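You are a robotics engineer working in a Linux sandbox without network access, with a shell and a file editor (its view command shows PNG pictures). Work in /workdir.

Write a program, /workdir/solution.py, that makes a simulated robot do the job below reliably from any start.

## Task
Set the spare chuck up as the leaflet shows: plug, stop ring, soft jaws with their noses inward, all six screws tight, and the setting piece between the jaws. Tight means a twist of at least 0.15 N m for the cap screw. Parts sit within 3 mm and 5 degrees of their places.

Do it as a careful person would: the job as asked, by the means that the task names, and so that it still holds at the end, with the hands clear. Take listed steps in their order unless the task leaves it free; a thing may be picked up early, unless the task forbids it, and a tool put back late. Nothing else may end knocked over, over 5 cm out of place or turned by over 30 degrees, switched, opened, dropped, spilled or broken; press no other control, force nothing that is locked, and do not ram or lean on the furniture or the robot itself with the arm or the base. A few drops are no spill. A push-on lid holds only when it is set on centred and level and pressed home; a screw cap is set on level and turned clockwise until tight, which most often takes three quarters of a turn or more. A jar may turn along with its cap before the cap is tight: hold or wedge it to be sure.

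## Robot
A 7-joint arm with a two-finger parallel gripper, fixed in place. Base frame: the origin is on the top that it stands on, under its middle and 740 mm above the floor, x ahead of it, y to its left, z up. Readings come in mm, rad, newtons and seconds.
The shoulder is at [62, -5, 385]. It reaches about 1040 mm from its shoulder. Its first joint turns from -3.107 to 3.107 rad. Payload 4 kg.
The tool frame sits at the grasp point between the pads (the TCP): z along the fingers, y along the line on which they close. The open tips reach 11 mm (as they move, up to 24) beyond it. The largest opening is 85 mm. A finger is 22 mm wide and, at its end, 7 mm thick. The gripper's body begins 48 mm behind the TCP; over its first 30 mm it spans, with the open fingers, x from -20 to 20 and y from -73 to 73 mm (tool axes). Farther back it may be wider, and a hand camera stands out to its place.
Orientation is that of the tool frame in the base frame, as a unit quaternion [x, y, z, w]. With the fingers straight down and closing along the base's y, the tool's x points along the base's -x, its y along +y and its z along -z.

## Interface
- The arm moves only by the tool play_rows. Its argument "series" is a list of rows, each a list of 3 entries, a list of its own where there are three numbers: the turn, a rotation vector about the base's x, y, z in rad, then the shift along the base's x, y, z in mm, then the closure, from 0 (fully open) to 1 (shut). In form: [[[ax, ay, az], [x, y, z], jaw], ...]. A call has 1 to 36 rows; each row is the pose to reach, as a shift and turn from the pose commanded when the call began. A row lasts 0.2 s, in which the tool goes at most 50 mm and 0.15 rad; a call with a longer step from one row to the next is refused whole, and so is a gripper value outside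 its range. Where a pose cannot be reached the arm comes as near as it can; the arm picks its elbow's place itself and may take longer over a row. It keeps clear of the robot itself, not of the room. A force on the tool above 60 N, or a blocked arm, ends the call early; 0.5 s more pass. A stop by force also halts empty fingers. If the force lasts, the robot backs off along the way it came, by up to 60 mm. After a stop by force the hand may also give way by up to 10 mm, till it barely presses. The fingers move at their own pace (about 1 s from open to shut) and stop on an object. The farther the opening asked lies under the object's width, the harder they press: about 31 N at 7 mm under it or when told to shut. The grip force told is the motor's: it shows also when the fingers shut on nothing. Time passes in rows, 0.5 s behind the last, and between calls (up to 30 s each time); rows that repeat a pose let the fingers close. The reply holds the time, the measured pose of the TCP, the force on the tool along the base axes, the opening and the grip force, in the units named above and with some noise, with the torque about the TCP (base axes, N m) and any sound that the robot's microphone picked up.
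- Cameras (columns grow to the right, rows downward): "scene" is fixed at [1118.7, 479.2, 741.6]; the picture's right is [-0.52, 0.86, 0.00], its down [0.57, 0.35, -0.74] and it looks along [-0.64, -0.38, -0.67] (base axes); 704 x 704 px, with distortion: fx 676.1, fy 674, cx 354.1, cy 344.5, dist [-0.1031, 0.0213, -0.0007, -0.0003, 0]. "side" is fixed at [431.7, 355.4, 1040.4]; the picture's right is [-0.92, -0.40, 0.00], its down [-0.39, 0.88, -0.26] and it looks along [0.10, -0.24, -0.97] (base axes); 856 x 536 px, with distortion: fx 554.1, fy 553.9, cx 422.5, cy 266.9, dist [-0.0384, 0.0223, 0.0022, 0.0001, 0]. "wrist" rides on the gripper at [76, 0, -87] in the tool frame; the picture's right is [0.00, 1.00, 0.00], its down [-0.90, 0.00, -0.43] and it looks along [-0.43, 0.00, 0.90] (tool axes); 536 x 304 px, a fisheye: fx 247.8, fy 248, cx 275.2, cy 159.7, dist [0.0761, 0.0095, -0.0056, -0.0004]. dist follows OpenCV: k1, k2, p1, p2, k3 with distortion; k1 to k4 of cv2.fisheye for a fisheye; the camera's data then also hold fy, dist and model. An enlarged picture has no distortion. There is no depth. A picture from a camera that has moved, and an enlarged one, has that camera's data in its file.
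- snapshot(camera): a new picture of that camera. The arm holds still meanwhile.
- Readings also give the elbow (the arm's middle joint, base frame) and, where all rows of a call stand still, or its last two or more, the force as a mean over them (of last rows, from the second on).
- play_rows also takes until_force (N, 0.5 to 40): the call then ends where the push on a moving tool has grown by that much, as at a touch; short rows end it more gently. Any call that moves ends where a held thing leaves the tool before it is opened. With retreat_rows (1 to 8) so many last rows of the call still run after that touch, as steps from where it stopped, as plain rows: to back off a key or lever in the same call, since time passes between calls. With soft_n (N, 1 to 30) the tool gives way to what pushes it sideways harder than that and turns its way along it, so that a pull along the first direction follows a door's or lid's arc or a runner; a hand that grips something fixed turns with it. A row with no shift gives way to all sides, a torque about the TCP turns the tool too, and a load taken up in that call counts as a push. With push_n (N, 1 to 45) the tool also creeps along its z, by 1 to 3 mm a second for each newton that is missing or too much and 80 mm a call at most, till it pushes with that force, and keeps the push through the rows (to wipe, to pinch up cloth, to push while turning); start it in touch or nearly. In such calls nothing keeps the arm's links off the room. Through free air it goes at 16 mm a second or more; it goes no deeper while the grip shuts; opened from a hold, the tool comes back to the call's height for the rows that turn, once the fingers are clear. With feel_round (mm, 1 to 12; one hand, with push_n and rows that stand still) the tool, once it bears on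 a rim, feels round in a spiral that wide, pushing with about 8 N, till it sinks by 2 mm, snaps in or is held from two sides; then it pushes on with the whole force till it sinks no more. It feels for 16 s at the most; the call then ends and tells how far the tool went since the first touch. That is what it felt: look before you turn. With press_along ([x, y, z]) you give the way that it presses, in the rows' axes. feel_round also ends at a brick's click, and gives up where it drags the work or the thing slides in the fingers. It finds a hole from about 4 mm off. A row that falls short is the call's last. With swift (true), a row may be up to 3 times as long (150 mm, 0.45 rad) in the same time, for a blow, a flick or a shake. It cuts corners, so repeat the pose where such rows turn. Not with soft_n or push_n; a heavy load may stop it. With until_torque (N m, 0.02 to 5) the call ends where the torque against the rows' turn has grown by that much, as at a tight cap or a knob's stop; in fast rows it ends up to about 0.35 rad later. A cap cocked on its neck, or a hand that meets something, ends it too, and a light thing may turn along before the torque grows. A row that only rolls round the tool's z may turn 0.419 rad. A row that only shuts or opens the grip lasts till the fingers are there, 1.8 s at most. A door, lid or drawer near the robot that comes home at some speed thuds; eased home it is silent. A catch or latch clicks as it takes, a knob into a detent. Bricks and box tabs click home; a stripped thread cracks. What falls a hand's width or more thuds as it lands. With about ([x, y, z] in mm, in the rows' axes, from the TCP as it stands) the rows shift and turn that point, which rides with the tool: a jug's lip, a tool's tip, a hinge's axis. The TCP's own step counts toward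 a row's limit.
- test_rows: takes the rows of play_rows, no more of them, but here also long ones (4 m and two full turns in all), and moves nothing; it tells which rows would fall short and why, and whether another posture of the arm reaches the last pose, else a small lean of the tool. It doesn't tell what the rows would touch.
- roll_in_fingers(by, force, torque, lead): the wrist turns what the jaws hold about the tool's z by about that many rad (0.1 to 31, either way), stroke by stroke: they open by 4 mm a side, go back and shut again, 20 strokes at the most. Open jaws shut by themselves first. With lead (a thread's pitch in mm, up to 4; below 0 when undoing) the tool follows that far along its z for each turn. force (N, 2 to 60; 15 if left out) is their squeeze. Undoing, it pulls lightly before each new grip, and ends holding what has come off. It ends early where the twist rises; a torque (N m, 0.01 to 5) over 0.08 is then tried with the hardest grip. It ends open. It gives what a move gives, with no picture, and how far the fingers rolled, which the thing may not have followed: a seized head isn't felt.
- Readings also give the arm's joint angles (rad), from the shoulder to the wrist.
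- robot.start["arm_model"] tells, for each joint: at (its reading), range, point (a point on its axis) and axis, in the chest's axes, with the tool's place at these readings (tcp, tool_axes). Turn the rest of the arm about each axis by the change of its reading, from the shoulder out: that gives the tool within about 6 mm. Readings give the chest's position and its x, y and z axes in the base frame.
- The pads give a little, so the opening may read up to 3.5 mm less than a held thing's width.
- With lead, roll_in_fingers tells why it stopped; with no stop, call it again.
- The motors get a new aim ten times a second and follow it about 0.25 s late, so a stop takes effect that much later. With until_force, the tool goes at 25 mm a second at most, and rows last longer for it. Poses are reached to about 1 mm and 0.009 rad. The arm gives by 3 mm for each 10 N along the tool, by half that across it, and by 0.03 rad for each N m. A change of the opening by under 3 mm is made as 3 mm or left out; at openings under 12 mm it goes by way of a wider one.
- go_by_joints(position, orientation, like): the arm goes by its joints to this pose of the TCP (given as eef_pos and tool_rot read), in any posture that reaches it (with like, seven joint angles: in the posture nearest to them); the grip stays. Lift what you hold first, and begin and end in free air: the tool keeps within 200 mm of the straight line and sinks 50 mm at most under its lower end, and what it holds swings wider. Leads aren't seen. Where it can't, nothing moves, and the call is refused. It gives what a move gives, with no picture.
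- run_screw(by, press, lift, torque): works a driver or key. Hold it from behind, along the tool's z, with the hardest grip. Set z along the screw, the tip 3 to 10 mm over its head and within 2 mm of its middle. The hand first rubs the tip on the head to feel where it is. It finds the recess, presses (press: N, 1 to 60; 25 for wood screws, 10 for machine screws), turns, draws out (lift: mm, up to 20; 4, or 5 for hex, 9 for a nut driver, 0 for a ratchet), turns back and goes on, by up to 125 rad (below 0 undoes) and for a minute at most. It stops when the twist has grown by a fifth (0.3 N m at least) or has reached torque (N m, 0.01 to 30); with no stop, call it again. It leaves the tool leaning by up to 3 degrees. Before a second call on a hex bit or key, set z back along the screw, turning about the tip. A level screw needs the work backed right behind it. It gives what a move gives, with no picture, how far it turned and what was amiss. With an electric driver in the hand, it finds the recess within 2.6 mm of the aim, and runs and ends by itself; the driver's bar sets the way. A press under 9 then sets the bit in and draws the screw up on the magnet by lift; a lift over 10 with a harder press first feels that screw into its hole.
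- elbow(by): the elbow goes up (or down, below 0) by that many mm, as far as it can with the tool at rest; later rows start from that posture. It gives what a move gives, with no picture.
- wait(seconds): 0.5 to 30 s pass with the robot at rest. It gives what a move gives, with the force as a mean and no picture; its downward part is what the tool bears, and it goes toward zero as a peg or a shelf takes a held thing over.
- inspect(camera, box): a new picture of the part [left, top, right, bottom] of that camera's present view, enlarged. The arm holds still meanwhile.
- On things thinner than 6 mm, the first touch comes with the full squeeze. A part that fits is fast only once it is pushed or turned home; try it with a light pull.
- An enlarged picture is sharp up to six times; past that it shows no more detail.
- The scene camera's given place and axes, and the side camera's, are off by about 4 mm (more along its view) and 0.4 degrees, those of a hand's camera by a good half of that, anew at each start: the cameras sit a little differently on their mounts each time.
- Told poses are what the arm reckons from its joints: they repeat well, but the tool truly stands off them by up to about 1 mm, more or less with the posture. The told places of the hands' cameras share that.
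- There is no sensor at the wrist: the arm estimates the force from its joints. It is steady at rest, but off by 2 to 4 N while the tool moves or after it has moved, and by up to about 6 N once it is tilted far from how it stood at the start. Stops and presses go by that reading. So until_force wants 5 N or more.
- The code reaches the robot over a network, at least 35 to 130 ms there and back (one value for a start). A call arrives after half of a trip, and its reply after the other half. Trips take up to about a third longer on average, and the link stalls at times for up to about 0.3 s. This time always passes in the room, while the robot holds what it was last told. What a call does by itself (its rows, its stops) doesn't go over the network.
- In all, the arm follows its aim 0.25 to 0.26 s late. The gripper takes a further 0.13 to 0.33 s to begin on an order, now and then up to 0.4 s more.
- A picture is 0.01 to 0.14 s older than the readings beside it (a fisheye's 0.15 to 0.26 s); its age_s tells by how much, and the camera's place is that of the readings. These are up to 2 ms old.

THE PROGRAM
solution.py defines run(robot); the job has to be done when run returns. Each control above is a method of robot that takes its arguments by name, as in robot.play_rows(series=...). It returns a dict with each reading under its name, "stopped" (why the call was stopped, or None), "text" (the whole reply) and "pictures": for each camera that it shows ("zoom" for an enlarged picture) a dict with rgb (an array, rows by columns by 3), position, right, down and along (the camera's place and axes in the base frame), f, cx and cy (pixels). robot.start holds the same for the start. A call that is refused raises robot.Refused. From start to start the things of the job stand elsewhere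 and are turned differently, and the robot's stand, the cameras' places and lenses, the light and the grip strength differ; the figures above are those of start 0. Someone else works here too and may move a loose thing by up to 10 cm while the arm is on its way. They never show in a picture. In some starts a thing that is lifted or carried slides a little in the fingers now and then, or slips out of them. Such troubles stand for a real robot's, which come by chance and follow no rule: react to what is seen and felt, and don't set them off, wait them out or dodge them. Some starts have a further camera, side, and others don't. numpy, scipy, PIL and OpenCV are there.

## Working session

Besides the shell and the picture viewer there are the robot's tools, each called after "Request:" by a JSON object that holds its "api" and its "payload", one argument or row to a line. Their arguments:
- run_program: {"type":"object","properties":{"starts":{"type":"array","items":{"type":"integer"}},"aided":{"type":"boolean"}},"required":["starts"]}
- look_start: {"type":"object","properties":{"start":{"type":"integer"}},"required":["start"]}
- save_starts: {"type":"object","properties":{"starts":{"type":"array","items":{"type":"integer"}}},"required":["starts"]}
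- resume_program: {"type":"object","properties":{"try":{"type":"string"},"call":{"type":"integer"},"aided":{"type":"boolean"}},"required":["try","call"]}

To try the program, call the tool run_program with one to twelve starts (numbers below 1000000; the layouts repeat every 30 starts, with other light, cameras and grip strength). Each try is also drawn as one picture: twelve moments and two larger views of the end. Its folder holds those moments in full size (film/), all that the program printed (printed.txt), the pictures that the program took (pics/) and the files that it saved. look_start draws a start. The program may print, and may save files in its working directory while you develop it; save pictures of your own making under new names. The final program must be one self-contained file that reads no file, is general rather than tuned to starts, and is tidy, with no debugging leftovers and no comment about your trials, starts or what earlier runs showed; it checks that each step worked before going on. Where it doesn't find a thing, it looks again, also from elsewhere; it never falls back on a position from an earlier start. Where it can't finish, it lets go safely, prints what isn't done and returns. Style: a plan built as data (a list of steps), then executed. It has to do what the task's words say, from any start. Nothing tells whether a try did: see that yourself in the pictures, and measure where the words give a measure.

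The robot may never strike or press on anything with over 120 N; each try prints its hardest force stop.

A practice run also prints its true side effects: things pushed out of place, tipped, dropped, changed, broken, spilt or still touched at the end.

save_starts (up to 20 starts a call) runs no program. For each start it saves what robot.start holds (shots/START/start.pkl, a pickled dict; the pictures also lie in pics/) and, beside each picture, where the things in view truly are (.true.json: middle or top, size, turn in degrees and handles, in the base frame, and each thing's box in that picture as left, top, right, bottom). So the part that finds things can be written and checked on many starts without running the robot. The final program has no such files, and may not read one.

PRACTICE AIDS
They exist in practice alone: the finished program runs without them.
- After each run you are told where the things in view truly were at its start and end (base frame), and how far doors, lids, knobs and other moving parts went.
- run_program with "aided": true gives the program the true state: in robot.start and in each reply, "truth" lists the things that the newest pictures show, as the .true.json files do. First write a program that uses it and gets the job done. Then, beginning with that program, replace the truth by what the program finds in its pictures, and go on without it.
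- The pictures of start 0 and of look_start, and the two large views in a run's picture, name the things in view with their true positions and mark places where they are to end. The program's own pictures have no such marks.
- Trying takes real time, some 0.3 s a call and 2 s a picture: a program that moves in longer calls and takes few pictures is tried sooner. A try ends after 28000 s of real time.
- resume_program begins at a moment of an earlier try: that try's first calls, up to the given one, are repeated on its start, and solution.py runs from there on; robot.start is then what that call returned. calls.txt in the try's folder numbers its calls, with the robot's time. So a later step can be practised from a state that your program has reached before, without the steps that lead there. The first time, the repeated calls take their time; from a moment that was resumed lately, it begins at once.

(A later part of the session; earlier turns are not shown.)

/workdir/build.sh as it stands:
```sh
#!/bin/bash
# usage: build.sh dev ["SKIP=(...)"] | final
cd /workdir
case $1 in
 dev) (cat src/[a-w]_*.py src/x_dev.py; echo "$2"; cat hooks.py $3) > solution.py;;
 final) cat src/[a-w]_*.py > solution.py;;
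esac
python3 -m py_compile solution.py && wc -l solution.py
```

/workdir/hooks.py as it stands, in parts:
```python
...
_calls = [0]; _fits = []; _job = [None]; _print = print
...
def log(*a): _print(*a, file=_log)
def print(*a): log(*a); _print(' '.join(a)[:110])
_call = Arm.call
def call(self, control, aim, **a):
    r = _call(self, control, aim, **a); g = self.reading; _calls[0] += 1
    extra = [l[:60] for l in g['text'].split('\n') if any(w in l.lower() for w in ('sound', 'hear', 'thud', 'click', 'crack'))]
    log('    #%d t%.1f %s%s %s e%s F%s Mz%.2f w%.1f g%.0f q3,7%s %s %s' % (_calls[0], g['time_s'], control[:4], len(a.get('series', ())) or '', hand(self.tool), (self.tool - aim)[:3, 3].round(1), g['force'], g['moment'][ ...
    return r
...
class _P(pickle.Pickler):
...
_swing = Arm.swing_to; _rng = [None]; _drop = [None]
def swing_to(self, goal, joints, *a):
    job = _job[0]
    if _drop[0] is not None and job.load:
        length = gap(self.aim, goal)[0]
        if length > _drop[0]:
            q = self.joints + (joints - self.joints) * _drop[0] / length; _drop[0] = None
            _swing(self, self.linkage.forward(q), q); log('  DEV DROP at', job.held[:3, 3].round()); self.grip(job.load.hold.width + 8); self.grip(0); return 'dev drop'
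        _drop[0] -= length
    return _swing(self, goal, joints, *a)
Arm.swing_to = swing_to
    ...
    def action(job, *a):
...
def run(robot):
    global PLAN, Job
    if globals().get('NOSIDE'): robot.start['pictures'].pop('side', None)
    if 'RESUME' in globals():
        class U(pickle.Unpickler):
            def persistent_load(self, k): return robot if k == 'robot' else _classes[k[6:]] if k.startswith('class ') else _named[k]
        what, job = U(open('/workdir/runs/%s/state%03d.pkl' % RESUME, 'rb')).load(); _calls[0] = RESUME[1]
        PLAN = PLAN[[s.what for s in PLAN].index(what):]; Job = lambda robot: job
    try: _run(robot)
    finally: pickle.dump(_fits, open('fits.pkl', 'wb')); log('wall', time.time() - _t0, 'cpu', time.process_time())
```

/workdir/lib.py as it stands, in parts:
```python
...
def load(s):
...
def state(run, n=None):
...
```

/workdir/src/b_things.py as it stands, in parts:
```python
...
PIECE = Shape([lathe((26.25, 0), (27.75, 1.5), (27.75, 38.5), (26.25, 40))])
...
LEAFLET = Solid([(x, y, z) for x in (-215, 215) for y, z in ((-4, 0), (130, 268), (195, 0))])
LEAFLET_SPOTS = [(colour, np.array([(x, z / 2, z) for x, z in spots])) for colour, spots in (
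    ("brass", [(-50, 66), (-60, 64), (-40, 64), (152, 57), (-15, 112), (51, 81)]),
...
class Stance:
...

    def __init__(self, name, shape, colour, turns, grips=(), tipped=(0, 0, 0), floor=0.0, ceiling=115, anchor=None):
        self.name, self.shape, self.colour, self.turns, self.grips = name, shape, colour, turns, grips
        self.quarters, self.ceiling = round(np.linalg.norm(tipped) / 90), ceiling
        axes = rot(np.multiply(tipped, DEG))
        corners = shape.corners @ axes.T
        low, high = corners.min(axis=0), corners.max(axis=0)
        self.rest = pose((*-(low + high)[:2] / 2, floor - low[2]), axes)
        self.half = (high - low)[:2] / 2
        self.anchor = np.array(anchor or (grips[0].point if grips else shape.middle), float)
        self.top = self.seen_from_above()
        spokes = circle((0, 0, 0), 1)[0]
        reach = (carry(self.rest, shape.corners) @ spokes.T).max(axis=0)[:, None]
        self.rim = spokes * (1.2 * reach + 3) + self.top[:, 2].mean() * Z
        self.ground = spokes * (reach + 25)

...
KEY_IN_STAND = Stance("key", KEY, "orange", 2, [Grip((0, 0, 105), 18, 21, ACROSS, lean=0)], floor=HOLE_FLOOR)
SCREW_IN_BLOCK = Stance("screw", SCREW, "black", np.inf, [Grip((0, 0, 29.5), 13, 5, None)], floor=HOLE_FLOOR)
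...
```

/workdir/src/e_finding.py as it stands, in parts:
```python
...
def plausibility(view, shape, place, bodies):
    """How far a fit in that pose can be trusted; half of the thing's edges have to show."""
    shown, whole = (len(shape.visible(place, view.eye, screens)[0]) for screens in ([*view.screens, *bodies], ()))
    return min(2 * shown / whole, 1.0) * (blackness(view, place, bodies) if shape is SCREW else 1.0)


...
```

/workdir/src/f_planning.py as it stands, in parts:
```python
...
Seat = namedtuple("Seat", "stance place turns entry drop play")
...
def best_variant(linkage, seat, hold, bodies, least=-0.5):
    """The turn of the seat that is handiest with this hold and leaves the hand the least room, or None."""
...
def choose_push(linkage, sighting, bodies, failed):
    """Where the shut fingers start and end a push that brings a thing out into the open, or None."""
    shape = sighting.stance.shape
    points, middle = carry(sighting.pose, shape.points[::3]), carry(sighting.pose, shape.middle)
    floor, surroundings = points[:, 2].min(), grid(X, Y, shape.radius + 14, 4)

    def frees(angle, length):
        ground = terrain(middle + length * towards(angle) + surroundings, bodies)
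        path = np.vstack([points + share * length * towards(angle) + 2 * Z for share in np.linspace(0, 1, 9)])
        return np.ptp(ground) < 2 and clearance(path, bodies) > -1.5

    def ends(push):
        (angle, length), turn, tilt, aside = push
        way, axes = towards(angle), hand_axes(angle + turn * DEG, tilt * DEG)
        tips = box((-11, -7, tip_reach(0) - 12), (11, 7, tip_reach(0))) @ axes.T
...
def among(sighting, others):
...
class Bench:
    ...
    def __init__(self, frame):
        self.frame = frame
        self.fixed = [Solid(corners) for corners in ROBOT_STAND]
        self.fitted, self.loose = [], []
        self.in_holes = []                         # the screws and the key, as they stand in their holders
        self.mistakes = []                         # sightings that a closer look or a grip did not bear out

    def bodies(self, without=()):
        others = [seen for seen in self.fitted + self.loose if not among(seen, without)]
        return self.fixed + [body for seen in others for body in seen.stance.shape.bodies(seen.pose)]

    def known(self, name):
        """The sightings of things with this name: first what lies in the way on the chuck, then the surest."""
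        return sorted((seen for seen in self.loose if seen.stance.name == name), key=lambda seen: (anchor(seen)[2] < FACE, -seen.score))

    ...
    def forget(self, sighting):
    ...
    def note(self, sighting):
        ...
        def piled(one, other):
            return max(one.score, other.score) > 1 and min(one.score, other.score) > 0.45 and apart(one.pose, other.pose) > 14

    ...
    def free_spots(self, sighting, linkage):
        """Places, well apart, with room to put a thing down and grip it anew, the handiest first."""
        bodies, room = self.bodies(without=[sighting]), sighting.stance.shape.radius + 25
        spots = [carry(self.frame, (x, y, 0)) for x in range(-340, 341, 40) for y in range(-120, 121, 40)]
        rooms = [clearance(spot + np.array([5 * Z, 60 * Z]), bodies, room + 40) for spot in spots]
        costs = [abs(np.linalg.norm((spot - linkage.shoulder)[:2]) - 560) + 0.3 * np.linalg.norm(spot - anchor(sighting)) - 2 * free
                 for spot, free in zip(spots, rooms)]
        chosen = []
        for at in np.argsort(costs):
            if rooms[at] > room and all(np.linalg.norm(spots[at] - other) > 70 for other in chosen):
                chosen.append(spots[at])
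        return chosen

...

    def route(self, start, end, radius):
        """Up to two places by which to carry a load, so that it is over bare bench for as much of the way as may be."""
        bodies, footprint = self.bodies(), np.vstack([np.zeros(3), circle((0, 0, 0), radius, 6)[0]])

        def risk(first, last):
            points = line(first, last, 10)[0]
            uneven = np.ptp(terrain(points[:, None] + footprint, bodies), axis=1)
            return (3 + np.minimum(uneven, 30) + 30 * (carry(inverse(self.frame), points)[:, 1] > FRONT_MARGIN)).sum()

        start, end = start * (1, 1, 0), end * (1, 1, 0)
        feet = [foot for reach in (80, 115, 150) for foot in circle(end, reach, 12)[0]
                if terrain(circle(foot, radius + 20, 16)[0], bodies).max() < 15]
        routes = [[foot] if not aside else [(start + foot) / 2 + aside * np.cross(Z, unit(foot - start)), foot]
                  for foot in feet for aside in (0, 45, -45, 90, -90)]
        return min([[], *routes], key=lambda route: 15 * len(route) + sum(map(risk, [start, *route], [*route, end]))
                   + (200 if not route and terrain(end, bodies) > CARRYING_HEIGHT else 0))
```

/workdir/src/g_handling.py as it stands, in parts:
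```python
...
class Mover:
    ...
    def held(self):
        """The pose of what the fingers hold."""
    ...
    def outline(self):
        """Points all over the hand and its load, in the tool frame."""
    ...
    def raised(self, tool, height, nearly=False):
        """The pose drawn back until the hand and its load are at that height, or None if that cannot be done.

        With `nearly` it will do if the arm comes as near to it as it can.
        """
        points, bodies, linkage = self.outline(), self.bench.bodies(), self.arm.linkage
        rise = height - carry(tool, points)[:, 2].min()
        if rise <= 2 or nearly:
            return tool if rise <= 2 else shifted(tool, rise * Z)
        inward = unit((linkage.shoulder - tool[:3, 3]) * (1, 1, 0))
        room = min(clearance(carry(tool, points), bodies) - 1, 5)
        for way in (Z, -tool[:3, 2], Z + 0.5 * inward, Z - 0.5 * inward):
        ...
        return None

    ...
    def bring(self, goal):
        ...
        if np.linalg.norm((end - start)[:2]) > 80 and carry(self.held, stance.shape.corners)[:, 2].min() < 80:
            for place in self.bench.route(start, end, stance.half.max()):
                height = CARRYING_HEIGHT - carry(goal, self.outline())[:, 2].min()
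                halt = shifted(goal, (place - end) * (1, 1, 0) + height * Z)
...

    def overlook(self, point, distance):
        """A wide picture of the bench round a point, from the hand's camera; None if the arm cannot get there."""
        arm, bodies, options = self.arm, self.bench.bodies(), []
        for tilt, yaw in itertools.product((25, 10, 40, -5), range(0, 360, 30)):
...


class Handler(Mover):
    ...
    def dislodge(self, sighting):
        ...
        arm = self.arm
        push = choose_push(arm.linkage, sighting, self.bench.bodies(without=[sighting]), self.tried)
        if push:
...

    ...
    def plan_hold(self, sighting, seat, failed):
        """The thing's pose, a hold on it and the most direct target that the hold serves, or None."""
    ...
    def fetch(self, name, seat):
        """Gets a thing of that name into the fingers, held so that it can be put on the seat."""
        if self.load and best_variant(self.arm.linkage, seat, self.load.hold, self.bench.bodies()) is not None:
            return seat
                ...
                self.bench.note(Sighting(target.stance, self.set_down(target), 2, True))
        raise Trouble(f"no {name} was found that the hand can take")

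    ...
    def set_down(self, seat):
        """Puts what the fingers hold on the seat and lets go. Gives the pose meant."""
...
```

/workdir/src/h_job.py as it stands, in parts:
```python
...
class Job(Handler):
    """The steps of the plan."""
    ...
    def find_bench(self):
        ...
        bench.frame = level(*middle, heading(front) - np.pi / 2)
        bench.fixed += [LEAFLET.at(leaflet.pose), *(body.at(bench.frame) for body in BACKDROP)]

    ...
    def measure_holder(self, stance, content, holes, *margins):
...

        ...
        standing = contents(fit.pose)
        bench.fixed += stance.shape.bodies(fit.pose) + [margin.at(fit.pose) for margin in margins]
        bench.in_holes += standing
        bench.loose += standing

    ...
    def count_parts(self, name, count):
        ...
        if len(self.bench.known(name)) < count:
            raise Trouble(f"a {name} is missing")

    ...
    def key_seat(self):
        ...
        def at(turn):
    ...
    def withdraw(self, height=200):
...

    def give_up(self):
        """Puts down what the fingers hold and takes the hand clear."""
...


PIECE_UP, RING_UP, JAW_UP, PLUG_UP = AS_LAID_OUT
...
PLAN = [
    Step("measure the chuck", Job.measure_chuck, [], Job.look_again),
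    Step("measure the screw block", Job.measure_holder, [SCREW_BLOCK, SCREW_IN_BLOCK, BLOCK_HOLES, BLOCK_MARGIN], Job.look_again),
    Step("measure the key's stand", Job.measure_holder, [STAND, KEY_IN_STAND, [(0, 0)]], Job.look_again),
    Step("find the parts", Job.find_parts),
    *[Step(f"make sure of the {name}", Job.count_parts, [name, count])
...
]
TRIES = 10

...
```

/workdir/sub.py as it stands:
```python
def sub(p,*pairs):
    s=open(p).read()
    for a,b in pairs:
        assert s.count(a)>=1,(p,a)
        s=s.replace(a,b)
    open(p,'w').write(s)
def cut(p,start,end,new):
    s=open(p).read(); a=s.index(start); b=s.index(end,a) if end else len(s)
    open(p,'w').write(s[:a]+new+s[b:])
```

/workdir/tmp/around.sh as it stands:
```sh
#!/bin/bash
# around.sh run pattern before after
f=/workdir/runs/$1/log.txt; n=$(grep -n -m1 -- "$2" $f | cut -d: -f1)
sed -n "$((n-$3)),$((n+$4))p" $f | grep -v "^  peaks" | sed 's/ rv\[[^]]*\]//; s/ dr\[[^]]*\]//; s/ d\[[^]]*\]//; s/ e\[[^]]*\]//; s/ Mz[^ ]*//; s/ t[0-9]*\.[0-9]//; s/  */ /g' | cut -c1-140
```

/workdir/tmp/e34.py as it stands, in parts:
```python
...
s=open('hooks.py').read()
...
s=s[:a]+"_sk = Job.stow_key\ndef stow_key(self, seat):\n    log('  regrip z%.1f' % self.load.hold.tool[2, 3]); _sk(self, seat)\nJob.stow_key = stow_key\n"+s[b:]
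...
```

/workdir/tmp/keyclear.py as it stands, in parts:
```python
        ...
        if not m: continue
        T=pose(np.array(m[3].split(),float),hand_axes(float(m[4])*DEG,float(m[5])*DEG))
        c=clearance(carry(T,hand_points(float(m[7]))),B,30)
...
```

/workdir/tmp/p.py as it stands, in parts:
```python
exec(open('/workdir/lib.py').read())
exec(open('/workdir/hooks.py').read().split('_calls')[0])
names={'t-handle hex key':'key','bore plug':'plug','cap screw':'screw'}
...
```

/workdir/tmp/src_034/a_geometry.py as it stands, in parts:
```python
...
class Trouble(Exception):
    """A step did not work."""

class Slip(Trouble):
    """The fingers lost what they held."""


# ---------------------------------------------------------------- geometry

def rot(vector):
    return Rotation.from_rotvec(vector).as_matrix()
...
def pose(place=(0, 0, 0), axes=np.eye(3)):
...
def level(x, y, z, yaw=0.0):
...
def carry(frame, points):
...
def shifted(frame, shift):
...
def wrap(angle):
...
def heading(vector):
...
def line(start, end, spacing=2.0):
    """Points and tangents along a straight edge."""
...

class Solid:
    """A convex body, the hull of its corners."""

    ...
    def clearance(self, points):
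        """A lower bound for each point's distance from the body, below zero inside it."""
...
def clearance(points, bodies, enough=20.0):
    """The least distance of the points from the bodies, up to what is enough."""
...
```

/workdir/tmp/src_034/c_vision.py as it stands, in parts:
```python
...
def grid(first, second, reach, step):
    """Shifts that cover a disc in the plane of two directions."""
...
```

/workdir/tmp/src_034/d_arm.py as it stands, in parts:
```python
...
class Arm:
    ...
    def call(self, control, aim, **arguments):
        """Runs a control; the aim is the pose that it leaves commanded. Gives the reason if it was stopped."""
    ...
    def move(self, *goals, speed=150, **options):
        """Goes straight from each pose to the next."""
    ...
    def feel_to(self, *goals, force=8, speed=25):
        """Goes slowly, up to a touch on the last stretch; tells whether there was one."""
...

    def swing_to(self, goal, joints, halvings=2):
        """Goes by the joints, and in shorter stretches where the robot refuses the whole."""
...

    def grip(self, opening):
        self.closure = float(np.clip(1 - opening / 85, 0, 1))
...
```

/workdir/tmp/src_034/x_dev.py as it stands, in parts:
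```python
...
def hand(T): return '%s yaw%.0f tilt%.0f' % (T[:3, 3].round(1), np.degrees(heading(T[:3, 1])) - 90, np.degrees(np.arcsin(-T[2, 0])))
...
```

```bash
cd /workdir; cat > tmp/t1.py <<'E'
import warnings; warnings.simplefilter('ignore')
exec(open('/workdir/lib.py').read())
for run in sorted(glob.glob('/workdir/runs/040_*'))+sorted(glob.glob('/workdir/runs/034_*')):
    r=run.split('/')[-1]; last=None; out=[]
    for f in sorted(glob.glob(run+'/state*.pkl'),key=lambda f:int(f.split('state')[-1][:-4]))[4:]:
        n=int(f.split('state')[-1][:-4])
        try: job=state(r,n)
        except Exception as e: out.append('err'); break
        has=len(job.bench.known('key'))+bool(job.load and job.load.stance.name=='key')+any(s.stance.name=='key' for s in job.bench.fitted)
        if has!=last: out.append('%d:%d'%(n,has)); last=has
    print(r,out)
job=state('040_start237'); b=job.bench
print([ (i,round(clearance(carry(level(458.2,-209.9,0),PIECE.points),[x]),1)) for i,x in enumerate(b.fixed) if clearance(carry(level(458.2,-209.9,0),PIECE.points),[x])<10], b.fixed[4].corners.round())
E
python3 tmp/t1.py; ls runs/040_start237/o31[01]*
```

```text
040_start230 ['37:1']
040_start231 ['33:1']
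040_start232 ['33:1']
040_start233 ['35:1']
040_start234 ['33:1']
040_start235 ['33:1', '2402:0']
040_start236 ['32:1']
040_start237 ['32:1']
040_start238 ['43:1']
040_start239 ['38:1']
040_start240 ['45:1']
040_start241 ['36:1']
034_start200 ['27:1']
034_start209 ['36:1']
034_start212 ['35:1']
034_start213 ['37:1']
034_start214 ['37:1']
034_start215 ['37:1']
034_start217 ['38:1']
034_start218 ['37:1']
034_start219 ['38:1']
034_start220 ['37:1']
034_start221 ['38:1', '259:0', '374:1', '475:2']
034_start227 ['37:1']
[(4, np.float64(-7.5))] [[ 848. -215.    0.]
 [ 851. -349.  268.]
 [ 853. -414.    0.]
 [ 418. -226.    0.]
 [ 422. -360.  268.]
 [ 423. -425.    0.]]
runs/040_start237/o310_overlook.jpg
runs/040_start237/o311_level_fit_PIECE.jpg
```

```bash
cd /workdir; sed -i 's/float(m\[5\])\*DEG/-float(m[5])*DEG/' tmp/keyclear.py; python3 tmp/keyclear.py 040_start230 2>&1 | grep -v "Deprec\|stopped"; cat > tmp/t2.py <<'E'
import warnings; warnings.simplefilter('ignore')
exec(open('/workdir/lib.py').read())
job=state('040_start238',325); b=job.bench; L=job.arm.linkage
s=b.known('setting piece')[0]; b.forget(s)
print(b.route(np.array([193.,-52,60]),np.array([520.,-10,140]),27.75))
seat=Seat(PIECE_UP, job.chuck@level(0,0,86),24,21,0,2.5)
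s=s._replace(pose=level(193.5,-51.7,0))
place,hold,t=job.plan_hold(s,seat,[])
pl=best_variant(L,seat,hold,b.bodies()); goal=shifted(pl,34*Z)@hold.tool
print(hand(place@hold.tool),hand(goal))
E
python3 tmp/t2.py
```

```text
040_start230 [320. -51.   6.] -0.0
    DEV DROP at [404. -46.  52.]
    DEV DROP at [285. -33. 150.]
509 play10 c9.0 
510 play1 c9.0 
511 play3 c2.8 
698 play1 c8.1 
700 play10 c4.2 
701 play1 c4.5 
[array([520., 140.,   0.])]
[197.8 -54.2  45.6] yaw-210 tilt24 [524.2  -7.8 165.6] yaw-150 tilt24
```

```bash
cd /workdir; cp -r src tmp/src_040; cat > tmp/e41.py <<'E'
from sub import *
A,B,D,E_,F,G,H=['/workdir/src/%s.py'%n for n in 'a_geometry b_things d_arm e_finding f_planning g_handling h_job'.split()]
sub(A,('''class Slip(Trouble):
    """The fingers lost what they held."""
''','''class Slip(Trouble):
    """The fingers lost what they held."""


class NotFound(Trouble):
    """The whole bench was searched in vain."""
'''),
('''class Solid:''','''def sweep(start, end, axis, spacing):
    """Points along the curve that the hand follows over the bench as the joints turn evenly; the arm turns about the axis."""
    first, last = (start - axis) * (1, 1, 0), (end - axis) * (1, 1, 0)
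    count = max(1, int(np.linalg.norm(last - first) / spacing))
    shares = (np.arange(count) + 0.5) / count
    radii = (1 - shares) * np.linalg.norm(first) + shares * np.linalg.norm(last)
    angles = heading(first) + shares * wrap(heading(last) - heading(first))
    return axis * (1, 1, 0) + radii[:, None] * np.c_[np.cos(angles), np.sin(angles), np.zeros(count)]


class Solid:'''))
sub(B,('ceiling=115','ceiling=125'),
('''LEAFLET_SPOTS =''','''LEAFLET_DOUBT = 16.0                               # how much further back than it is sighted it may stand
LEAFLET_SPOTS ='''))
cut(D,'    def swing_to(','    def grip(','''    def swing_to(self, goal, joints):
        """Goes by the joints; where the robot refuses that, it feels its way along the same curve."""
        quaternion = Rotation.from_matrix(goal[:3, :3]).as_quat()
        with contextlib.suppress(Trouble):
            return self.call("go_by_joints", goal, position=goal[:3, 3].tolist(), orientation=quaternion.tolist(), like=joints.tolist())
        way = np.linspace(self.joints, joints, 2 + int(12 * np.abs(joints - self.joints).max()))[1:-1]
        return self.move(*map(self.linkage.forward, way), goal, until_force=18)

''')
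sub(E_,('2 * shown / whole','2 * shown / max(whole, 1)'))
sub(F,('''        self.fitted, self.loose = [], []
''','''        self.margins = []                          # room that the hand keeps out of, though a thing may lie there
        self.fitted, self.loose = [], []
'''),
('''    def bodies(self, without=()):
        others = [seen for seen in self.fitted + self.loose if not among(seen, without)]
        return self.fixed + [body for seen in others for body in seen.stance.shape.bodies(seen.pose)]
''','''    def bodies(self, without=()):
        others = [seen for seen in self.fitted + self.loose if not among(seen, without)]
        return self.fixed + [body for seen in others for body in seen.stance.shape.bodies(seen.pose)]

    def obstacles(self, without=()):
        return self.bodies(without) + self.margins
'''),
('''            return max(one.score, other.score) > 1 and''','''            if one.stance.name != other.stance.name and one.stance in (KEY_IN_STAND, SCREW_IN_BLOCK):
                return True
            return max(one.score, other.score) > 1 and'''),
('''        return np.ptp(ground) < 2 and clearance(path, bodies) > -1.5
''','''        return np.ptp(ground) < 2 and clearance(path, bodies) > room
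'''),
('''grid(X, Y, shape.radius + 14, 4)
''','''grid(X, Y, shape.radius + 14, 4)
    room = clearance(points + 2 * Z, bodies, 0) - 1.5
'''),
('bodies, room = self.bodies(without=[sighting]), sighting','bodies, room = self.obstacles(without=[sighting]), sighting'),
('def route(self, start, end, radius):','def route(self, start, end, radius, linkage):'),
('bodies, footprint = self.bodies(), np','bodies, footprint = self.obstacles(), np'),
('points = line(first, last, 10)[0]','points = sweep(first, last, linkage.shoulder, 10)'),
)
sub(G,('self.outline(), self.bench.bodies(), self.arm.linkage','self.outline(), self.bench.obstacles(), self.arm.linkage'),
('stance.half.max()):\n                height','stance.half.max(), arm.linkage):\n                height'),
('arm, bodies, options = self.arm, self.bench.bodies(), []','arm, bodies, options = self.arm, self.bench.obstacles(), []'),
('self.bench.bodies(without=[sighting])','self.bench.obstacles(without=[sighting])'),
('self.load.hold, self.bench.bodies())','self.load.hold, self.bench.obstacles())'),
('hold, self.bench.bodies())','hold, self.bench.obstacles())'),
('raise Trouble(f"no {name} was found','raise NotFound(f"no {name} was found'),
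)
sub(H,('''        bench.fixed += [LEAFLET.at(leaflet.pose), *(body''','''        bench.margins = [LEAFLET.at(leaflet.pose)]
        bench.fixed += [LEAFLET.at(leaflet.pose @ pose(LEAFLET_DOUBT * Y)), *(body'''),
('''        bench.fixed += stance.shape.bodies(fit.pose) + [margin.at(fit.pose) for margin in margins]
''','''        bench.fixed += stance.shape.bodies(fit.pose)
        bench.margins += [margin.at(fit.pose) for margin in margins]
'''),
('raise Trouble(f"a {name} is missing")','raise NotFound(f"a {name} is missing")'),
('self.load.hold, self.bench.bodies()) is not None','self.load.hold, self.bench.obstacles()) is not None'),
)
cut(H,'    def give_up(self):','\n\nPIECE_UP','''    def let_go(self):
        """Lowers what the fingers hold until it touches, and opens them."""
        arm, (stance, hold) = self.arm, self.load
        with contextlib.suppress(Trouble):
            arm.feel_to(shifted(arm.aim, -carry(self.held, stance.shape.corners)[:, 2].min() * Z))
        self.load = None
        arm.grip(hold.opening)

    def give_up(self):
        """Puts down what the fingers hold, in the best way that works, and takes the hand clear."""
        with contextlib.suppress(*SETBACKS):
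            if self.load and self.load.stance is KEY_IN_STAND:
                self.set_down(self.key_seat._replace(turns=2))
        for release in (self.put_aside, self.let_go):
            with contextlib.suppress(*SETBACKS):
                if self.load:
                    release()
        with contextlib.suppress(*SETBACKS):
            self.withdraw()
''')
cut(H,'TRIES = 10',None,'''TRIES, FULL_SEARCHES = 10, 3                       # the most for one step


def carry_out(job, step):
    """Tries a step until it works; tells whether it did."""
    searches = 0
    for attempt in range(TRIES):
        try:
            if attempt and step.remedy:
                step.remedy(job)
            step.action(job, *step.arguments)
            return True
        except SETBACKS as setback:
            print(f"Trying to {step.what}: {setback}.")
            searches += isinstance(setback, NotFound)
            if searches == FULL_SEARCHES:
                break
    return False


def run(robot):
    job = Job(robot)
    for index, step in enumerate(PLAN):
        if not carry_out(job, step):
            job.give_up()
            print("Not done:", "; ".join(left.what for left in PLAN[index:]))
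            return
    print("The chuck is set up.")
''')
sub(A,('''

# ---------------------------------------------------------------- geometry''','''

SETBACKS = (Trouble, ArithmeticError, ValueError)  # a fit that runs astray is one too


# ---------------------------------------------------------------- geometry'''))
E
PYTHONPATH=$PYTHONPATH:/workdir python3 tmp/e41.py; grep -n "bench.bodies\|self.bodies\|obstacles" src/*.py | cut -c1-170; grep -n "^==" runs/040_start232/log.txt | sed -n 8,10p; grep -n "^== put the setting" runs/040_start237/log.txt runs/040_start238/log.txt | head -20 | cut -c1-120
```

```text
src/a_geometry.py:251:        free = unhidden(carry(place, points), eye, [*self.bodies(place), *screens])
src/f_planning.py:176:    def obstacles(self, without=()):
src/f_planning.py:177:        return self.bodies(without) + self.margins
src/f_planning.py:200:        bodies = self.bodies()
src/f_planning.py:224:            for sighting in sightings(view, stance, self.frame[:3, 3], 600, self.bodies(without=self.known(stance.name))):
src/f_planning.py:231:        bodies, room = self.obstacles(without=[sighting]), sighting.stance.shape.radius + 25
src/f_planning.py:260:        bodies, footprint = self.obstacles(), np.vstack([np.zeros(3), circle((0, 0, 0), radius, 6)[0]])
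src/g_handling.py:54:        points, bodies, linkage = self.outline(), self.bench.obstacles(), self.arm.linkage
src/g_handling.py:68:        points, bodies, linkage = self.outline(), self.bench.obstacles(), self.arm.linkage
src/g_handling.py:120:        arm, bodies, options = self.arm, self.bench.obstacles(), []
src/g_handling.py:149:        bench, bodies = self.bench, self.bench.bodies()
src/g_handling.py:184:        push = choose_push(arm.linkage, sighting, self.bench.obstacles(without=[sighting]), self.tried)
src/g_handling.py:224:        bodies, fallen = self.bench.bodies(), sighting.fallen or stance in TOPPLED
src/g_handling.py:238:        arm, bench, bodies = self.arm, self.bench, self.bench.obstacles(without=[sighting])
src/g_handling.py:292:        if self.load and best_variant(self.arm.linkage, seat, self.load.hold, self.bench.obstacles()) is not None:
src/g_handling.py:311:            if best_variant(linkage, target, hold, self.bench.obstacles()) is not None:
src/g_handling.py:330:        place = best_variant(arm.linkage, seat, hold, self.bench.obstacles())
src/g_handling.py:363:        arm, shape, bodies = self.arm, seat.stance.shape, self.bench.bodies()
src/h_job.py:162:        arm, here, bodies = self.arm, self.held[:3, 3], self.bench.bodies()
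src/h_job.py:283:        fits = best_variant(self.arm.linkage, self.key_seat, self.load.hold, self.bench.obstacles()) is not None
38:== make sure of the setting piece  (call 20, t 34, wall 72)
39:== put the plug in the bore  (call 20, t 34, wall 72)
57:== put the plug in the bore  (call 33, t 68, wall 101)
runs/040_start237/log.txt:850:== put the setting piece between the jaws  (call 567, t 1028, wall 1274)
runs/040_start237/log.txt:871:== put the setting piece between the jaws  (call 583, t 1052, wall 1289)
runs/040_start237/log.txt:967:== put the setting piece between the jaws  (call 643, t 1147, wall 1410)
runs/040_start237/log.txt:1073:== put the setting piece between the jaws  (call 708, t 1249, wall 1537)
runs/040_start237/log.txt:1159:== put the setting piece between the jaws  (call 762, t 1325, wall 1631)
runs/040_start237/log.txt:1245:== put the setting piece between the jaws  (call 816, t 1401, wall 1724)
runs/040_start237/log.txt:1329:== put the setting piece between the jaws  (call 869, t 1475, wall 1809)
runs/040_start237/log.txt:1415:== put the setting piece between the jaws  (call 923, t 1554, wall 1903)
runs/040_start237/log.txt:1501:== put the setting piece between the jaws  (call 977, t 1635, wall 1997)
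runs/040_start237/log.txt:1589:== put the setting piece between the jaws  (call 1032, t 1714, wall 2088)
runs/040_start238/log.txt:438:== put the setting piece between the jaws  (call 325, t 599, wall 765)
runs/040_start238/log.txt:457:== put the setting piece between the jaws  (call 339, t 621, wall 779)
runs/040_start238/log.txt:551:== put the setting piece between the jaws  (call 396, t 696, wall 907)
runs/040_start238/log.txt:647:== put the setting piece between the jaws  (call 454, t 774, wall 1031)
runs/040_start238/log.txt:739:== put the setting piece between the jaws  (call 510, t 844, wall 1129)
runs/040_start238/log.txt:833:== put the setting piece between the jaws  (call 567, t 915, wall 1229)
runs/040_start238/log.txt:927:== put the setting piece between the jaws  (call 624, t 986, wall 1335)
runs/040_start238/log.txt:1019:== put the setting piece between the jaws  (call 680, t 1057, wall 1440)
runs/040_start238/log.txt:1111:== put the setting piece between the jaws  (call 736, t 1130, wall 1539)
runs/040_start238/log.txt:1203:== put the setting piece between the jaws  (call 792, t 1200, wall 1636)
```

```bash
cd /workdir; cat > tmp/e42.py <<'E'
from sub import *
F='/workdir/src/f_planning.py'
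sub(F,('''            if one.stance.name != other.stance.name and one.stance in (KEY_IN_STAND, SCREW_IN_BLOCK):
                return True
''','''            if other.score > 1 and one.stance.name != other.stance.name and one.stance in (KEY_IN_STAND, SCREW_IN_BLOCK):
                return True
'''))
sub('/workdir/hooks.py',('''        PLAN = PLAN[[s.what''','''        b = job.bench
        if not hasattr(b, 'margins'): b.margins = [b.fixed[4]]; b.fixed[4] = b.fixed[4].at(pose(-16 * b.frame[:3, 1]))
        PLAN = PLAN[[s.what'''),
('''        _drop[0] -= length
    return _swing(self, goal, joints, *a)''','''        _drop[0] -= length
    return _swing(self, goal, joints)'''),
('''    r = _call(self, control, aim, **a); g = self.reading; _calls[0] += 1''','''    try: r = _call(self, control, aim, **a)
    except Trouble as t: log('    REFUSED', control, hand(aim), str(t)[:100]); raise
    g = self.reading; _calls[0] += 1'''))
E
PYTHONPATH=$PYTHONPATH:/workdir python3 tmp/e42.py; ./build.sh dev "SKIP=('tighten','key back','take the key','screw','jaw ','ring'); RESUME=('040_start232',33)"
```

```text
2231 solution.py
```

Request:
{"api": "resume_program", "payload": {
  "try": "040_start232",
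  "call": 33
}}

```text
start 232: the program ran to its end; ended at 333 s after 132 calls; force stops 0; side effects: none; picture: runs/041_start232/film.png
truly, at the start (base frame, mm): bore plug middle [864.0, 77.0, 15.0], turned -140.0 degrees; stop ring middle [870.0, -63.0, 8.0], turned -37.0 degrees; setting piece middle [220.0, -1.0, 20.0], turned -3.0 degrees; soft jaw middle [733.0, 119.0, 14.0], turned 23.0 degrees; soft jaw middle [726.0, 40.0, 14.0], turned 62.0 degrees; soft jaw middle [745.0, -58.0, 14.0], turned -142.0 degrees; cap screw middle [337.0, 133.0, 23.0], turned 0.0 degrees; cap screw middle [305.0, 133.0, 23.0], turned 0.0 degrees; cap screw middle [273.0, 133.0, 23.0], turned 0.0 degrees; cap screw middle [337.0, 97.0, 23.0], turned 0.0 degrees; cap screw middle [305.0, 97.0, 23.0], turned 0.0 degrees; cap screw middle [273.0, 97.0, 23.0], turned 0.0 degrees; t-handle hex key middle [320.0, -50.0, 64.0], turned 180.0 degrees
truly, at the end (base frame, mm): bore plug middle [520.0, -10.0, 69.0], turned -4.0 degrees; stop ring middle [870.0, -63.0, 8.0], turned -37.0 degrees; setting piece middle [521.0, -9.0, 104.0], turned -3.0 degrees; soft jaw middle [733.0, 119.0, 14.0], turned 23.0 degrees; soft jaw middle [728.0, 40.0, 14.0], turned 64.0 degrees; soft jaw middle [745.0, -58.0, 14.0], turned -142.0 degrees; cap screw middle [337.0, 133.0, 23.0], turned 0.0 degrees; cap screw middle [305.0, 133.0, 23.0], turned 0.0 degrees; cap screw middle [273.0, 133.0, 23.0], turned 0.0 degrees; cap screw middle [337.0, 97.0, 23.0], turned 0.0 degrees; cap screw middle [305.0, 97.0, 23.0], turned 0.0 degrees; cap screw middle [273.0, 97.0, 23.0], turned 0.0 degrees; t-handle hex key middle [320.0, -50.0, 64.0], turned 180.0 degrees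; leaflet middle [429.0, -262.0, 133.0], turned 174.0 degrees
The chuck is set up.
```

```bash
cd /workdir; grep -c REFUSED runs/041_start232/log.txt; tmp/around.sh 041_start232 "REFUSED" 5 14;  ./build.sh dev "SKIP=('tighten','key back','take the key'); RESUME=('040_start237',583)"
```

```text
1
 plan TOPPLED6 w46 [ 777.8 -133.6 34.7] yaw-130 tilt-38 -> PLUG_UP [ 780. -130. 0.] drop12 cpu0.3
 #111 play10 [ 777.7 -133.2 34.1] yaw-130 tilt-38 F[-0.8, 0.1, 0.6] w60.4 g0 q3,7[-0. 1.8] 
 #112 play1 [ 777.7 -133.3 34.4] yaw-130 tilt-38 F[-0.7, 0.1, 0.7] w45.2 g26 q3,7[-0. 1.8] 
 #113 play3 [ 777.7 -133. 74.2] yaw-130 tilt-38 F[-1.3, 0.2, -2.8] w45.2 g26 q3,7[-0. 1.8] 
 #114 play2 [ 777.9 -133.5 133.7] yaw-130 tilt-38 F[0.3, 0.9, -3.0] w45.2 g27 q3,7[-0. 1.7] 
 REFUSED go_by_joints [ 771.7 -122. 128.3] yaw-45 tilt52 the robot refused go_by_joints: it found no way there; nothing moved
 #115 play36 [844.7 -99.8 110.3] yaw21 tilt27 F[-0.4, 0.6, -1.5] w45.2 g27 q3,7[ 0.4 -0.5] 
 #116 play14 [ 771.5 -122.1 127.7] yaw-45 tilt52 F[0.5, 0.6, -2.5] w45.2 g27 q3,7[ 0.8 -1.6] 
 #117 play4 [ 771.7 -122.1 42.7] yaw-45 tilt52 F[0.8, -0.3, -3.0] w45.2 g27 q3,7[ 0.9 -1.7] 
 o057 check_hold PLUG q0.74 at [ 781.56 -131.6 24.7 ] 
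 #119 play4 [ 771.9 -121.9 33.6] yaw-45 tilt52 F[0.3, 2.0, -2.5] w45.2 g27 q3,7[ 0.9 -1.7] 
 #120 play2 [ 772. -122. 29.7] yaw-45 tilt52 F[0.1, -0.2, -2.5] w45.2 g26 q3,7[ 0.9 -1.7] 
 #121 play1 [ 772. -122.2 29.9] yaw-45 tilt52 F[-1.4, 0.6, -1.9] w53.6 g0 q3,7[ 0.9 -1.7] 
 #122 play3 [ 770.5 -121.6 75.1] yaw-45 tilt52 F[1.8, 1.0, 0.1] w53.6 g0 q3,7[ 0.9 -1.7] 
 plan PLUG_UP w16 [ 777.9 -129.5 42.9] yaw-195 tilt-6 -> PLUG_UP [520. -9. 54.] drop0 cpu0.5
 #123 play2 [ 771.6 -122.1 128.3] yaw-45 tilt52 F[-0.6, 0.0, -0.5] w53.6 g0 q3,7[ 0.8 -1.6] 
 #124 go_b [ 773.4 -128.3 121. ] yaw-195 tilt-6 F[-0.1, 1.2, 0.2] w53.6 g0 q3,7[ 0. -0.1] 
 #125 play3 [ 773.8 -128.4 87. ] yaw-195 tilt-6 F[-0.3, 1.3, 1.0] w53.6 g0 q3,7[ 0. -0.1] 
 #126 play1 [ 773.8 -128.4 86.9] yaw-195 tilt-6 F[-0.3, 1.2, 1.1] w29.6 g0 q3,7[ 0. -0.1] 
 o058 examine PLUG q0.91 at [ 778.44 -130.87 0. ] 
2231 solution.py
```

Request:
{"api": "resume_program", "payload": {
  "try": "040_start237",
  "call": 583
}}

```text
start 237: the program ran to its end; ended at 1766 s after 528 calls; force stops 0; side effects: none; picture: runs/042_start237/film.png
truly, at the start (base frame, mm): bore plug middle [906.0, 53.0, 15.0], turned 95.0 degrees; stop ring middle [842.0, -110.0, 8.0], turned 34.0 degrees; setting piece middle [216.0, -101.0, 20.0], turned -6.0 degrees; soft jaw middle [711.0, 139.0, 14.0], turned -29.0 degrees; soft jaw middle [672.0, 79.0, 14.0], turned -177.0 degrees; soft jaw middle [749.0, 57.0, 14.0], turned -9.0 degrees; cap screw middle [337.0, 133.0, 23.0], turned 0.0 degrees; cap screw middle [305.0, 133.0, 23.0], turned 0.0 degrees; cap screw middle [273.0, 133.0, 23.0], turned 0.0 degrees; cap screw middle [337.0, 97.0, 23.0], turned 0.0 degrees; cap screw middle [305.0, 97.0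, 23.0], turned 0.0 degrees; cap screw middle [273.0, 97.0, 23.0], turned 0.0 degrees; t-handle hex key middle [320.0, -50.0, 64.0], turned 180.0 degrees
truly, at the end (base frame, mm): bore plug middle [520.0, -10.0, 69.0], turned 141.0 degrees; stop ring middle [520.0, -10.0, 78.0], turned 35.0 degrees; setting piece middle [705.0, -9.0, 20.0], turned -127.0 degrees; soft jaw middle [470.0, 19.0, 93.0], turned 150.0 degrees; soft jaw middle [570.0, 19.0, 93.0], turned 30.0 degrees; soft jaw middle [527.0, -68.0, 95.0], turned -90.0 degrees; cap screw middle [528.0, -84.0, 96.0], turned 19.0 degrees; cap screw middle [456.0, 27.0, 95.0], turned 3.0 degrees; cap screw middle [584.0, 27.0, 95.0], turned -13.0 degrees; cap screw middle [520.0, 7.0, 90.0], turned 162.0 degrees; cap screw middle [480.0, 13.0, 95.0], turned 2.0 degrees; cap screw middle [560.0, 13.0, 95.0], turned -15.0 degrees; leaflet middle [630.0, -323.0, 133.0], turned -177.0 degrees; t-handle hex key middle [320.0, -50.0, 64.0], turned 180.0 degrees
Trying to put the setting piece between the jaws: the setting piece does not go into its place.
Trying to put the setting piece between the jaws: the setting piece does not go into its place.
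Trying to put the setting piece between the jaws: the setting piece does not go into its place.
Trying to put the setting piece between the jaws: the setting piece does not go into its place.
Trying to put the setting piece between the jaws: the setting piece does not go into its place.
Trying to put the setting piece between the jaws: the setting piece does not go into its place.
Trying to put the setting piece between the jaws: the setting piece does not go into its place.
Trying to put the setting piece between the jaws: the setting piece does not go into its place.
Trying to put the setting piece between the jaws: the setting piece does not go into its place.
Trying to put the setting piece between the jaws: the setting piece does not go into its place.
Not done: put the setting piece between the jaws; take the hand clear
```

```bash
cd /workdir; grep "^==\|^Trying\|DEV DROP\|confirm" runs/040_start237/log.txt | head -75 | sed 's/ rv\[[^]]*\]//; s/ dr\[[^]]*\]//; s/  */ /g' | sed -n '14,75p' | cut -c1-130
```

```text
== put the stop ring on the plug (call 253, t 506, wall 793)
 DEV DROP at [652. -87. 52.]
Trying to put the stop ring on the plug: the stop ring slipped out of the fingers.
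== put the stop ring on the plug (call 266, t 529, wall 808)
 o251 confirm RING q0.87 at [519.52 -9.67 69.86] d[-0.56 0.54 -0.14] gap 0.8
== set soft jaw 1, nose inward (call 287, t 557, wall 833)
 DEV DROP at [648. 62. 52.]
Trying to set soft jaw 1, nose inward: the soft jaw slipped out of the fingers.
== set soft jaw 1, nose inward (call 299, t 578, wall 851)
 o258 confirm JAW q0.87 at [570.46 18.37 79.85] d[-0.03 -0.19 0.76] gap 0.8
== set soft jaw 2, nose inward (call 324, t 619, wall 894)
 DEV DROP at [472. 108. 100.]
Trying to set soft jaw 2, nose inward: the soft jaw slipped out of the fingers.
== set soft jaw 2, nose inward (call 339, t 649, wall 919)
 o280 confirm JAW q0.90 at [469.64 18.92 79.35] d[-0.49 -0.01 0.48] gap 0.6
== set soft jaw 3, nose inward (call 410, t 802, wall 1089)
 DEV DROP at [ 653. -152. 50.]
Trying to set soft jaw 3, nose inward: the soft jaw slipped out of the fingers.
== set soft jaw 3, nose inward (call 425, t 828, wall 1107)
 o286 confirm JAW q0.85 at [519.6 -68.51 79.03] d[-0.1 -0.1 -0.01] gap 0.3
== put in screw 1 (call 446, t 858, wall 1137)
 o289 confirm SCREW q0.84 at [559.73 12.68 78.99] d[-0.16 0.21 0.62] gap 0.7
== put in screw 2 (call 465, t 886, wall 1159)
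 DEV DROP at [504. 154. 51.]
Trying to put in screw 2: the screw slipped out of the fingers.
== put in screw 2 (call 478, t 906, wall 1171)
 o296 confirm SCREW q0.81 at [583.94 26.74 78.83] d[-0.21 0.34 0.41] gap 0.6
== put in screw 3 (call 499, t 936, wall 1196)
 o299 confirm SCREW q0.83 at [479.83 12.89 78.82] d[-0.3 -0.11 0.62] gap 0.8
== put in screw 4 (call 516, t 959, wall 1217)
 o302 confirm SCREW q0.82 at [455.79 26.76 79.1 ] d[-0.17 -0.37 0.97] gap 1.1
== put in screw 5 (call 533, t 982, wall 1237)
 o305 confirm SCREW q0.90 at [519.75 -56.11 78.98] d[0.1 0.09 0.65] gap 0.7
== put in screw 6 (call 549, t 1004, wall 1254)
 o308 confirm SCREW q0.71 at [519.73 -84.24 78.92] d[ 0.14 -0.05 0.57] gap 0.6
== put the setting piece between the jaws (call 567, t 1028, wall 1274)
 DEV DROP at [ 461. -122. 128.]
Trying to put the setting piece between the jaws: the setting piece slipped out of the fingers.
== put the setting piece between the jaws (call 583, t 1052, wall 1289)
Trying to put the setting piece between the jaws: no setting piece was found that the hand can take.
== put the setting piece between the jaws (call 643, t 1147, wall 1410)
Trying to put the setting piece between the jaws: no setting piece was found that the hand can take.
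== put the setting piece between the jaws (call 708, t 1249, wall 1537)
Trying to put the setting piece between the jaws: no setting piece was found that the hand can take.
== put the setting piece between the jaws (call 762, t 1325, wall 1631)
Trying to put the setting piece between the jaws: no setting piece was found that the hand can take.
== put the setting piece between the jaws (call 816, t 1401, wall 1724)
Trying to put the setting piece between the jaws: no setting piece was found that the hand can take.
== put the setting piece between the jaws (call 869, t 1475, wall 1809)
Trying to put the setting piece between the jaws: no setting piece was found that the hand can take.
== put the setting piece between the jaws (call 923, t 1554, wall 1903)
Trying to put the setting piece between the jaws: no setting piece was found that the hand can take.
== put the setting piece between the jaws (call 977, t 1635, wall 1997)
Trying to put the setting piece between the jaws: no setting piece was found that the hand can take.
== put the setting piece between the jaws (call 1032, t 1714, wall 2088)
Trying to put the setting piece between the jaws: no setting piece was found that the hand can take.
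```

```bash
cd /workdir; tmp/around.sh 042_start237 "level_fit" 1 26; ls runs/042_start237/film; python3 mont.py tmp/m.jpg 3 420 runs/042_start237/o001*.jpg runs/040_start237/o308*.jpg runs/040_start237/o310*.jpg
```

```text
 o002 level_fit PIECE q0.91 at [ 457.2 -208.53 0. ] PIECE_UP<-PIECE_UP 0.64 cpu0.2
 plan PIECE_UP w55 [ 457.2 -208.5 42.8] yaw-90 tilt0 -> PIECE_UP [520. -10. 86.] drop0 cpu0.3
 #588 go_b [ 457.4 -208.4 87.6] yaw-91 tilt-0 F[0.2, 0.5, -1.6] w85.1 g0 q3,7[-0. 2.] 
 #589 play1 [ 457.3 -208.4 87.5] yaw-91 tilt-0 F[0.2, 0.5, -1.6] w69.2 g0 q3,7[-0. 2.] 
 o003 examine PIECE q0.82 at [ 457.3 -208.86 0. ] 
 o004 level_fit PIECE q0.82 at [ 457.31 -208.87 -0. ] PIECE_UP<-PIECE_UP 1.91 cpu0.2
 plan PIECE_UP w55 [ 457.3 -208.9 42.8] yaw-89 tilt-0 -> PIECE_UP [520. -10. 86.] drop0 cpu0.2
 #591 play10 [ 456.8 -208.9 43. ] yaw-89 tilt-0 F[0.2, -1.7, -0.9] w69.2 g0 q3,7[-0. 2.] 
 #592 play1 [ 456.8 -208.8 42.9] yaw-89 tilt-0 F[0.0, -1.8, -0.7] w55.1 g22 q3,7[-0. 2.] 
 #593 play3 [ 456.8 -209. 82.5] yaw-89 tilt-0 F[0.2, 0.4, -4.4] w55.1 g23 q3,7[-0. 2.] 
 #594 play2 [ 456.7 -209. 112.8] yaw-89 tilt-0 F[0.4, -0.9, -4.7] w55.1 g23 q3,7[-0. 2.] 
 #595 go_b [ 520.1 -160.3 113. ] yaw-150 tilt0 F[-0.9, -0.7, -4.2] w55.1 g22 q3,7[0. 0.9] 
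 #596 play2 [ 519.3 -159.9 171.3] yaw-150 tilt0 F[-0.5, 0.0, -3.8] w55.1 g23 q3,7[0. 0.9] 
 #597 go_b [519.8 -9.7 170.6] yaw-150 tilt0 F[-0.4, -0.5, -5.2] w55.1 g23 q3,7[0. 0.6] 
 #598 play2 [520.4 -10.1 162.8] yaw-150 tilt0 F[0.0, -0.3, -5.4] w55.1 g23 q3,7[0. 0.6] 
 o005 check_hold PIECE q0.90 at [520.3 -10.36 120.21] 
 #600 play4 [519.8 -10.1 153.3] yaw-150 tilt0 F[0.4, 0.0, -3.6] w55.1 g22 q3,7[0. 0.6] 
 #601 play10 [520.5 -10.1 153. ] yaw-150 tilt0 F[0.6, -1.1, -3.1] w55.1 g23 q3,7[0. 0.6] stopped in row 3: the force on the tool changed by 
 #602 play2 [519.9 -10. 162.4] yaw-150 tilt0 F[0.4, 0.6, -4.6] w55.1 g23 q3,7[0. 0.6] 
 o006 check_hold PIECE q0.91 at [519.11 -10.73 119.88] 
 #604 play4 [518.8 -10. 153.3] yaw-150 tilt-1 F[0.2, 0.4, -4.1] w55.1 g23 q3,7[0. 0.6] 
 #605 play10 [519.6 -10.4 153.2] yaw-150 tilt-1 F[-0.4, 0.2, -3.5] w55.1 g23 q3,7[0. 0.6] stopped in row 3: the force on the tool changed by
 #606 play2 [519. -10.3 161.7] yaw-150 tilt-1 F[0.6, -0.2, -4.1] w55.1 g22 q3,7[0. 0.6] 
 o007 check_hold PIECE q0.90 at [518.63 -10.82 119.16] 
 #608 play4 [520.5 -9.2 153.6] yaw-150 tilt-1 F[1.0, -0.6, -5.1] w55.1 g22 q3,7[0. 0.6] 
 #609 play10 [521.7 -9.9 152.6] yaw-150 tilt-1 F[0.9, -0.2, -3.8] w55.1 g23 q3,7[0. 0.6] stopped in row 3: the force on the tool changed by 
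 #610 play2 [520.4 -9. 162.5] yaw-150 tilt-1 F[0.5, -0.3, -4.1] w55.1 g23 q3,7[0. 0.6] 
00_0s.png
01_56s.png
02_105s.png
03_192s.png
04_278s.png
05_432s.png
06_594s.png
07_871s.png
08_1019s.png
09_1260s.png
10_1471s.png
11_1766s.png
```

View /workdir/tmp/m.jpg

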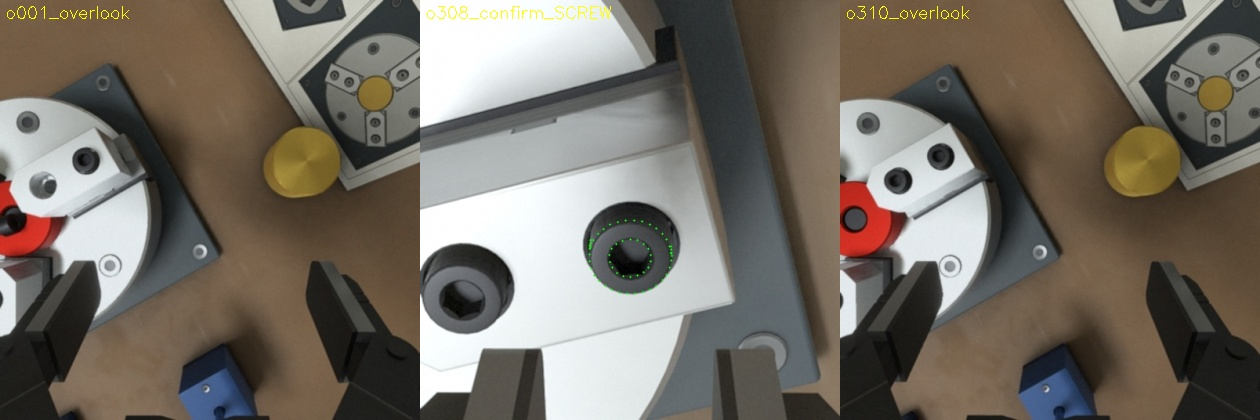

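```bash
cd /workdir; ./build.sh dev; cp -r src tmp/src_043
```

```text
2231 solution.py
```

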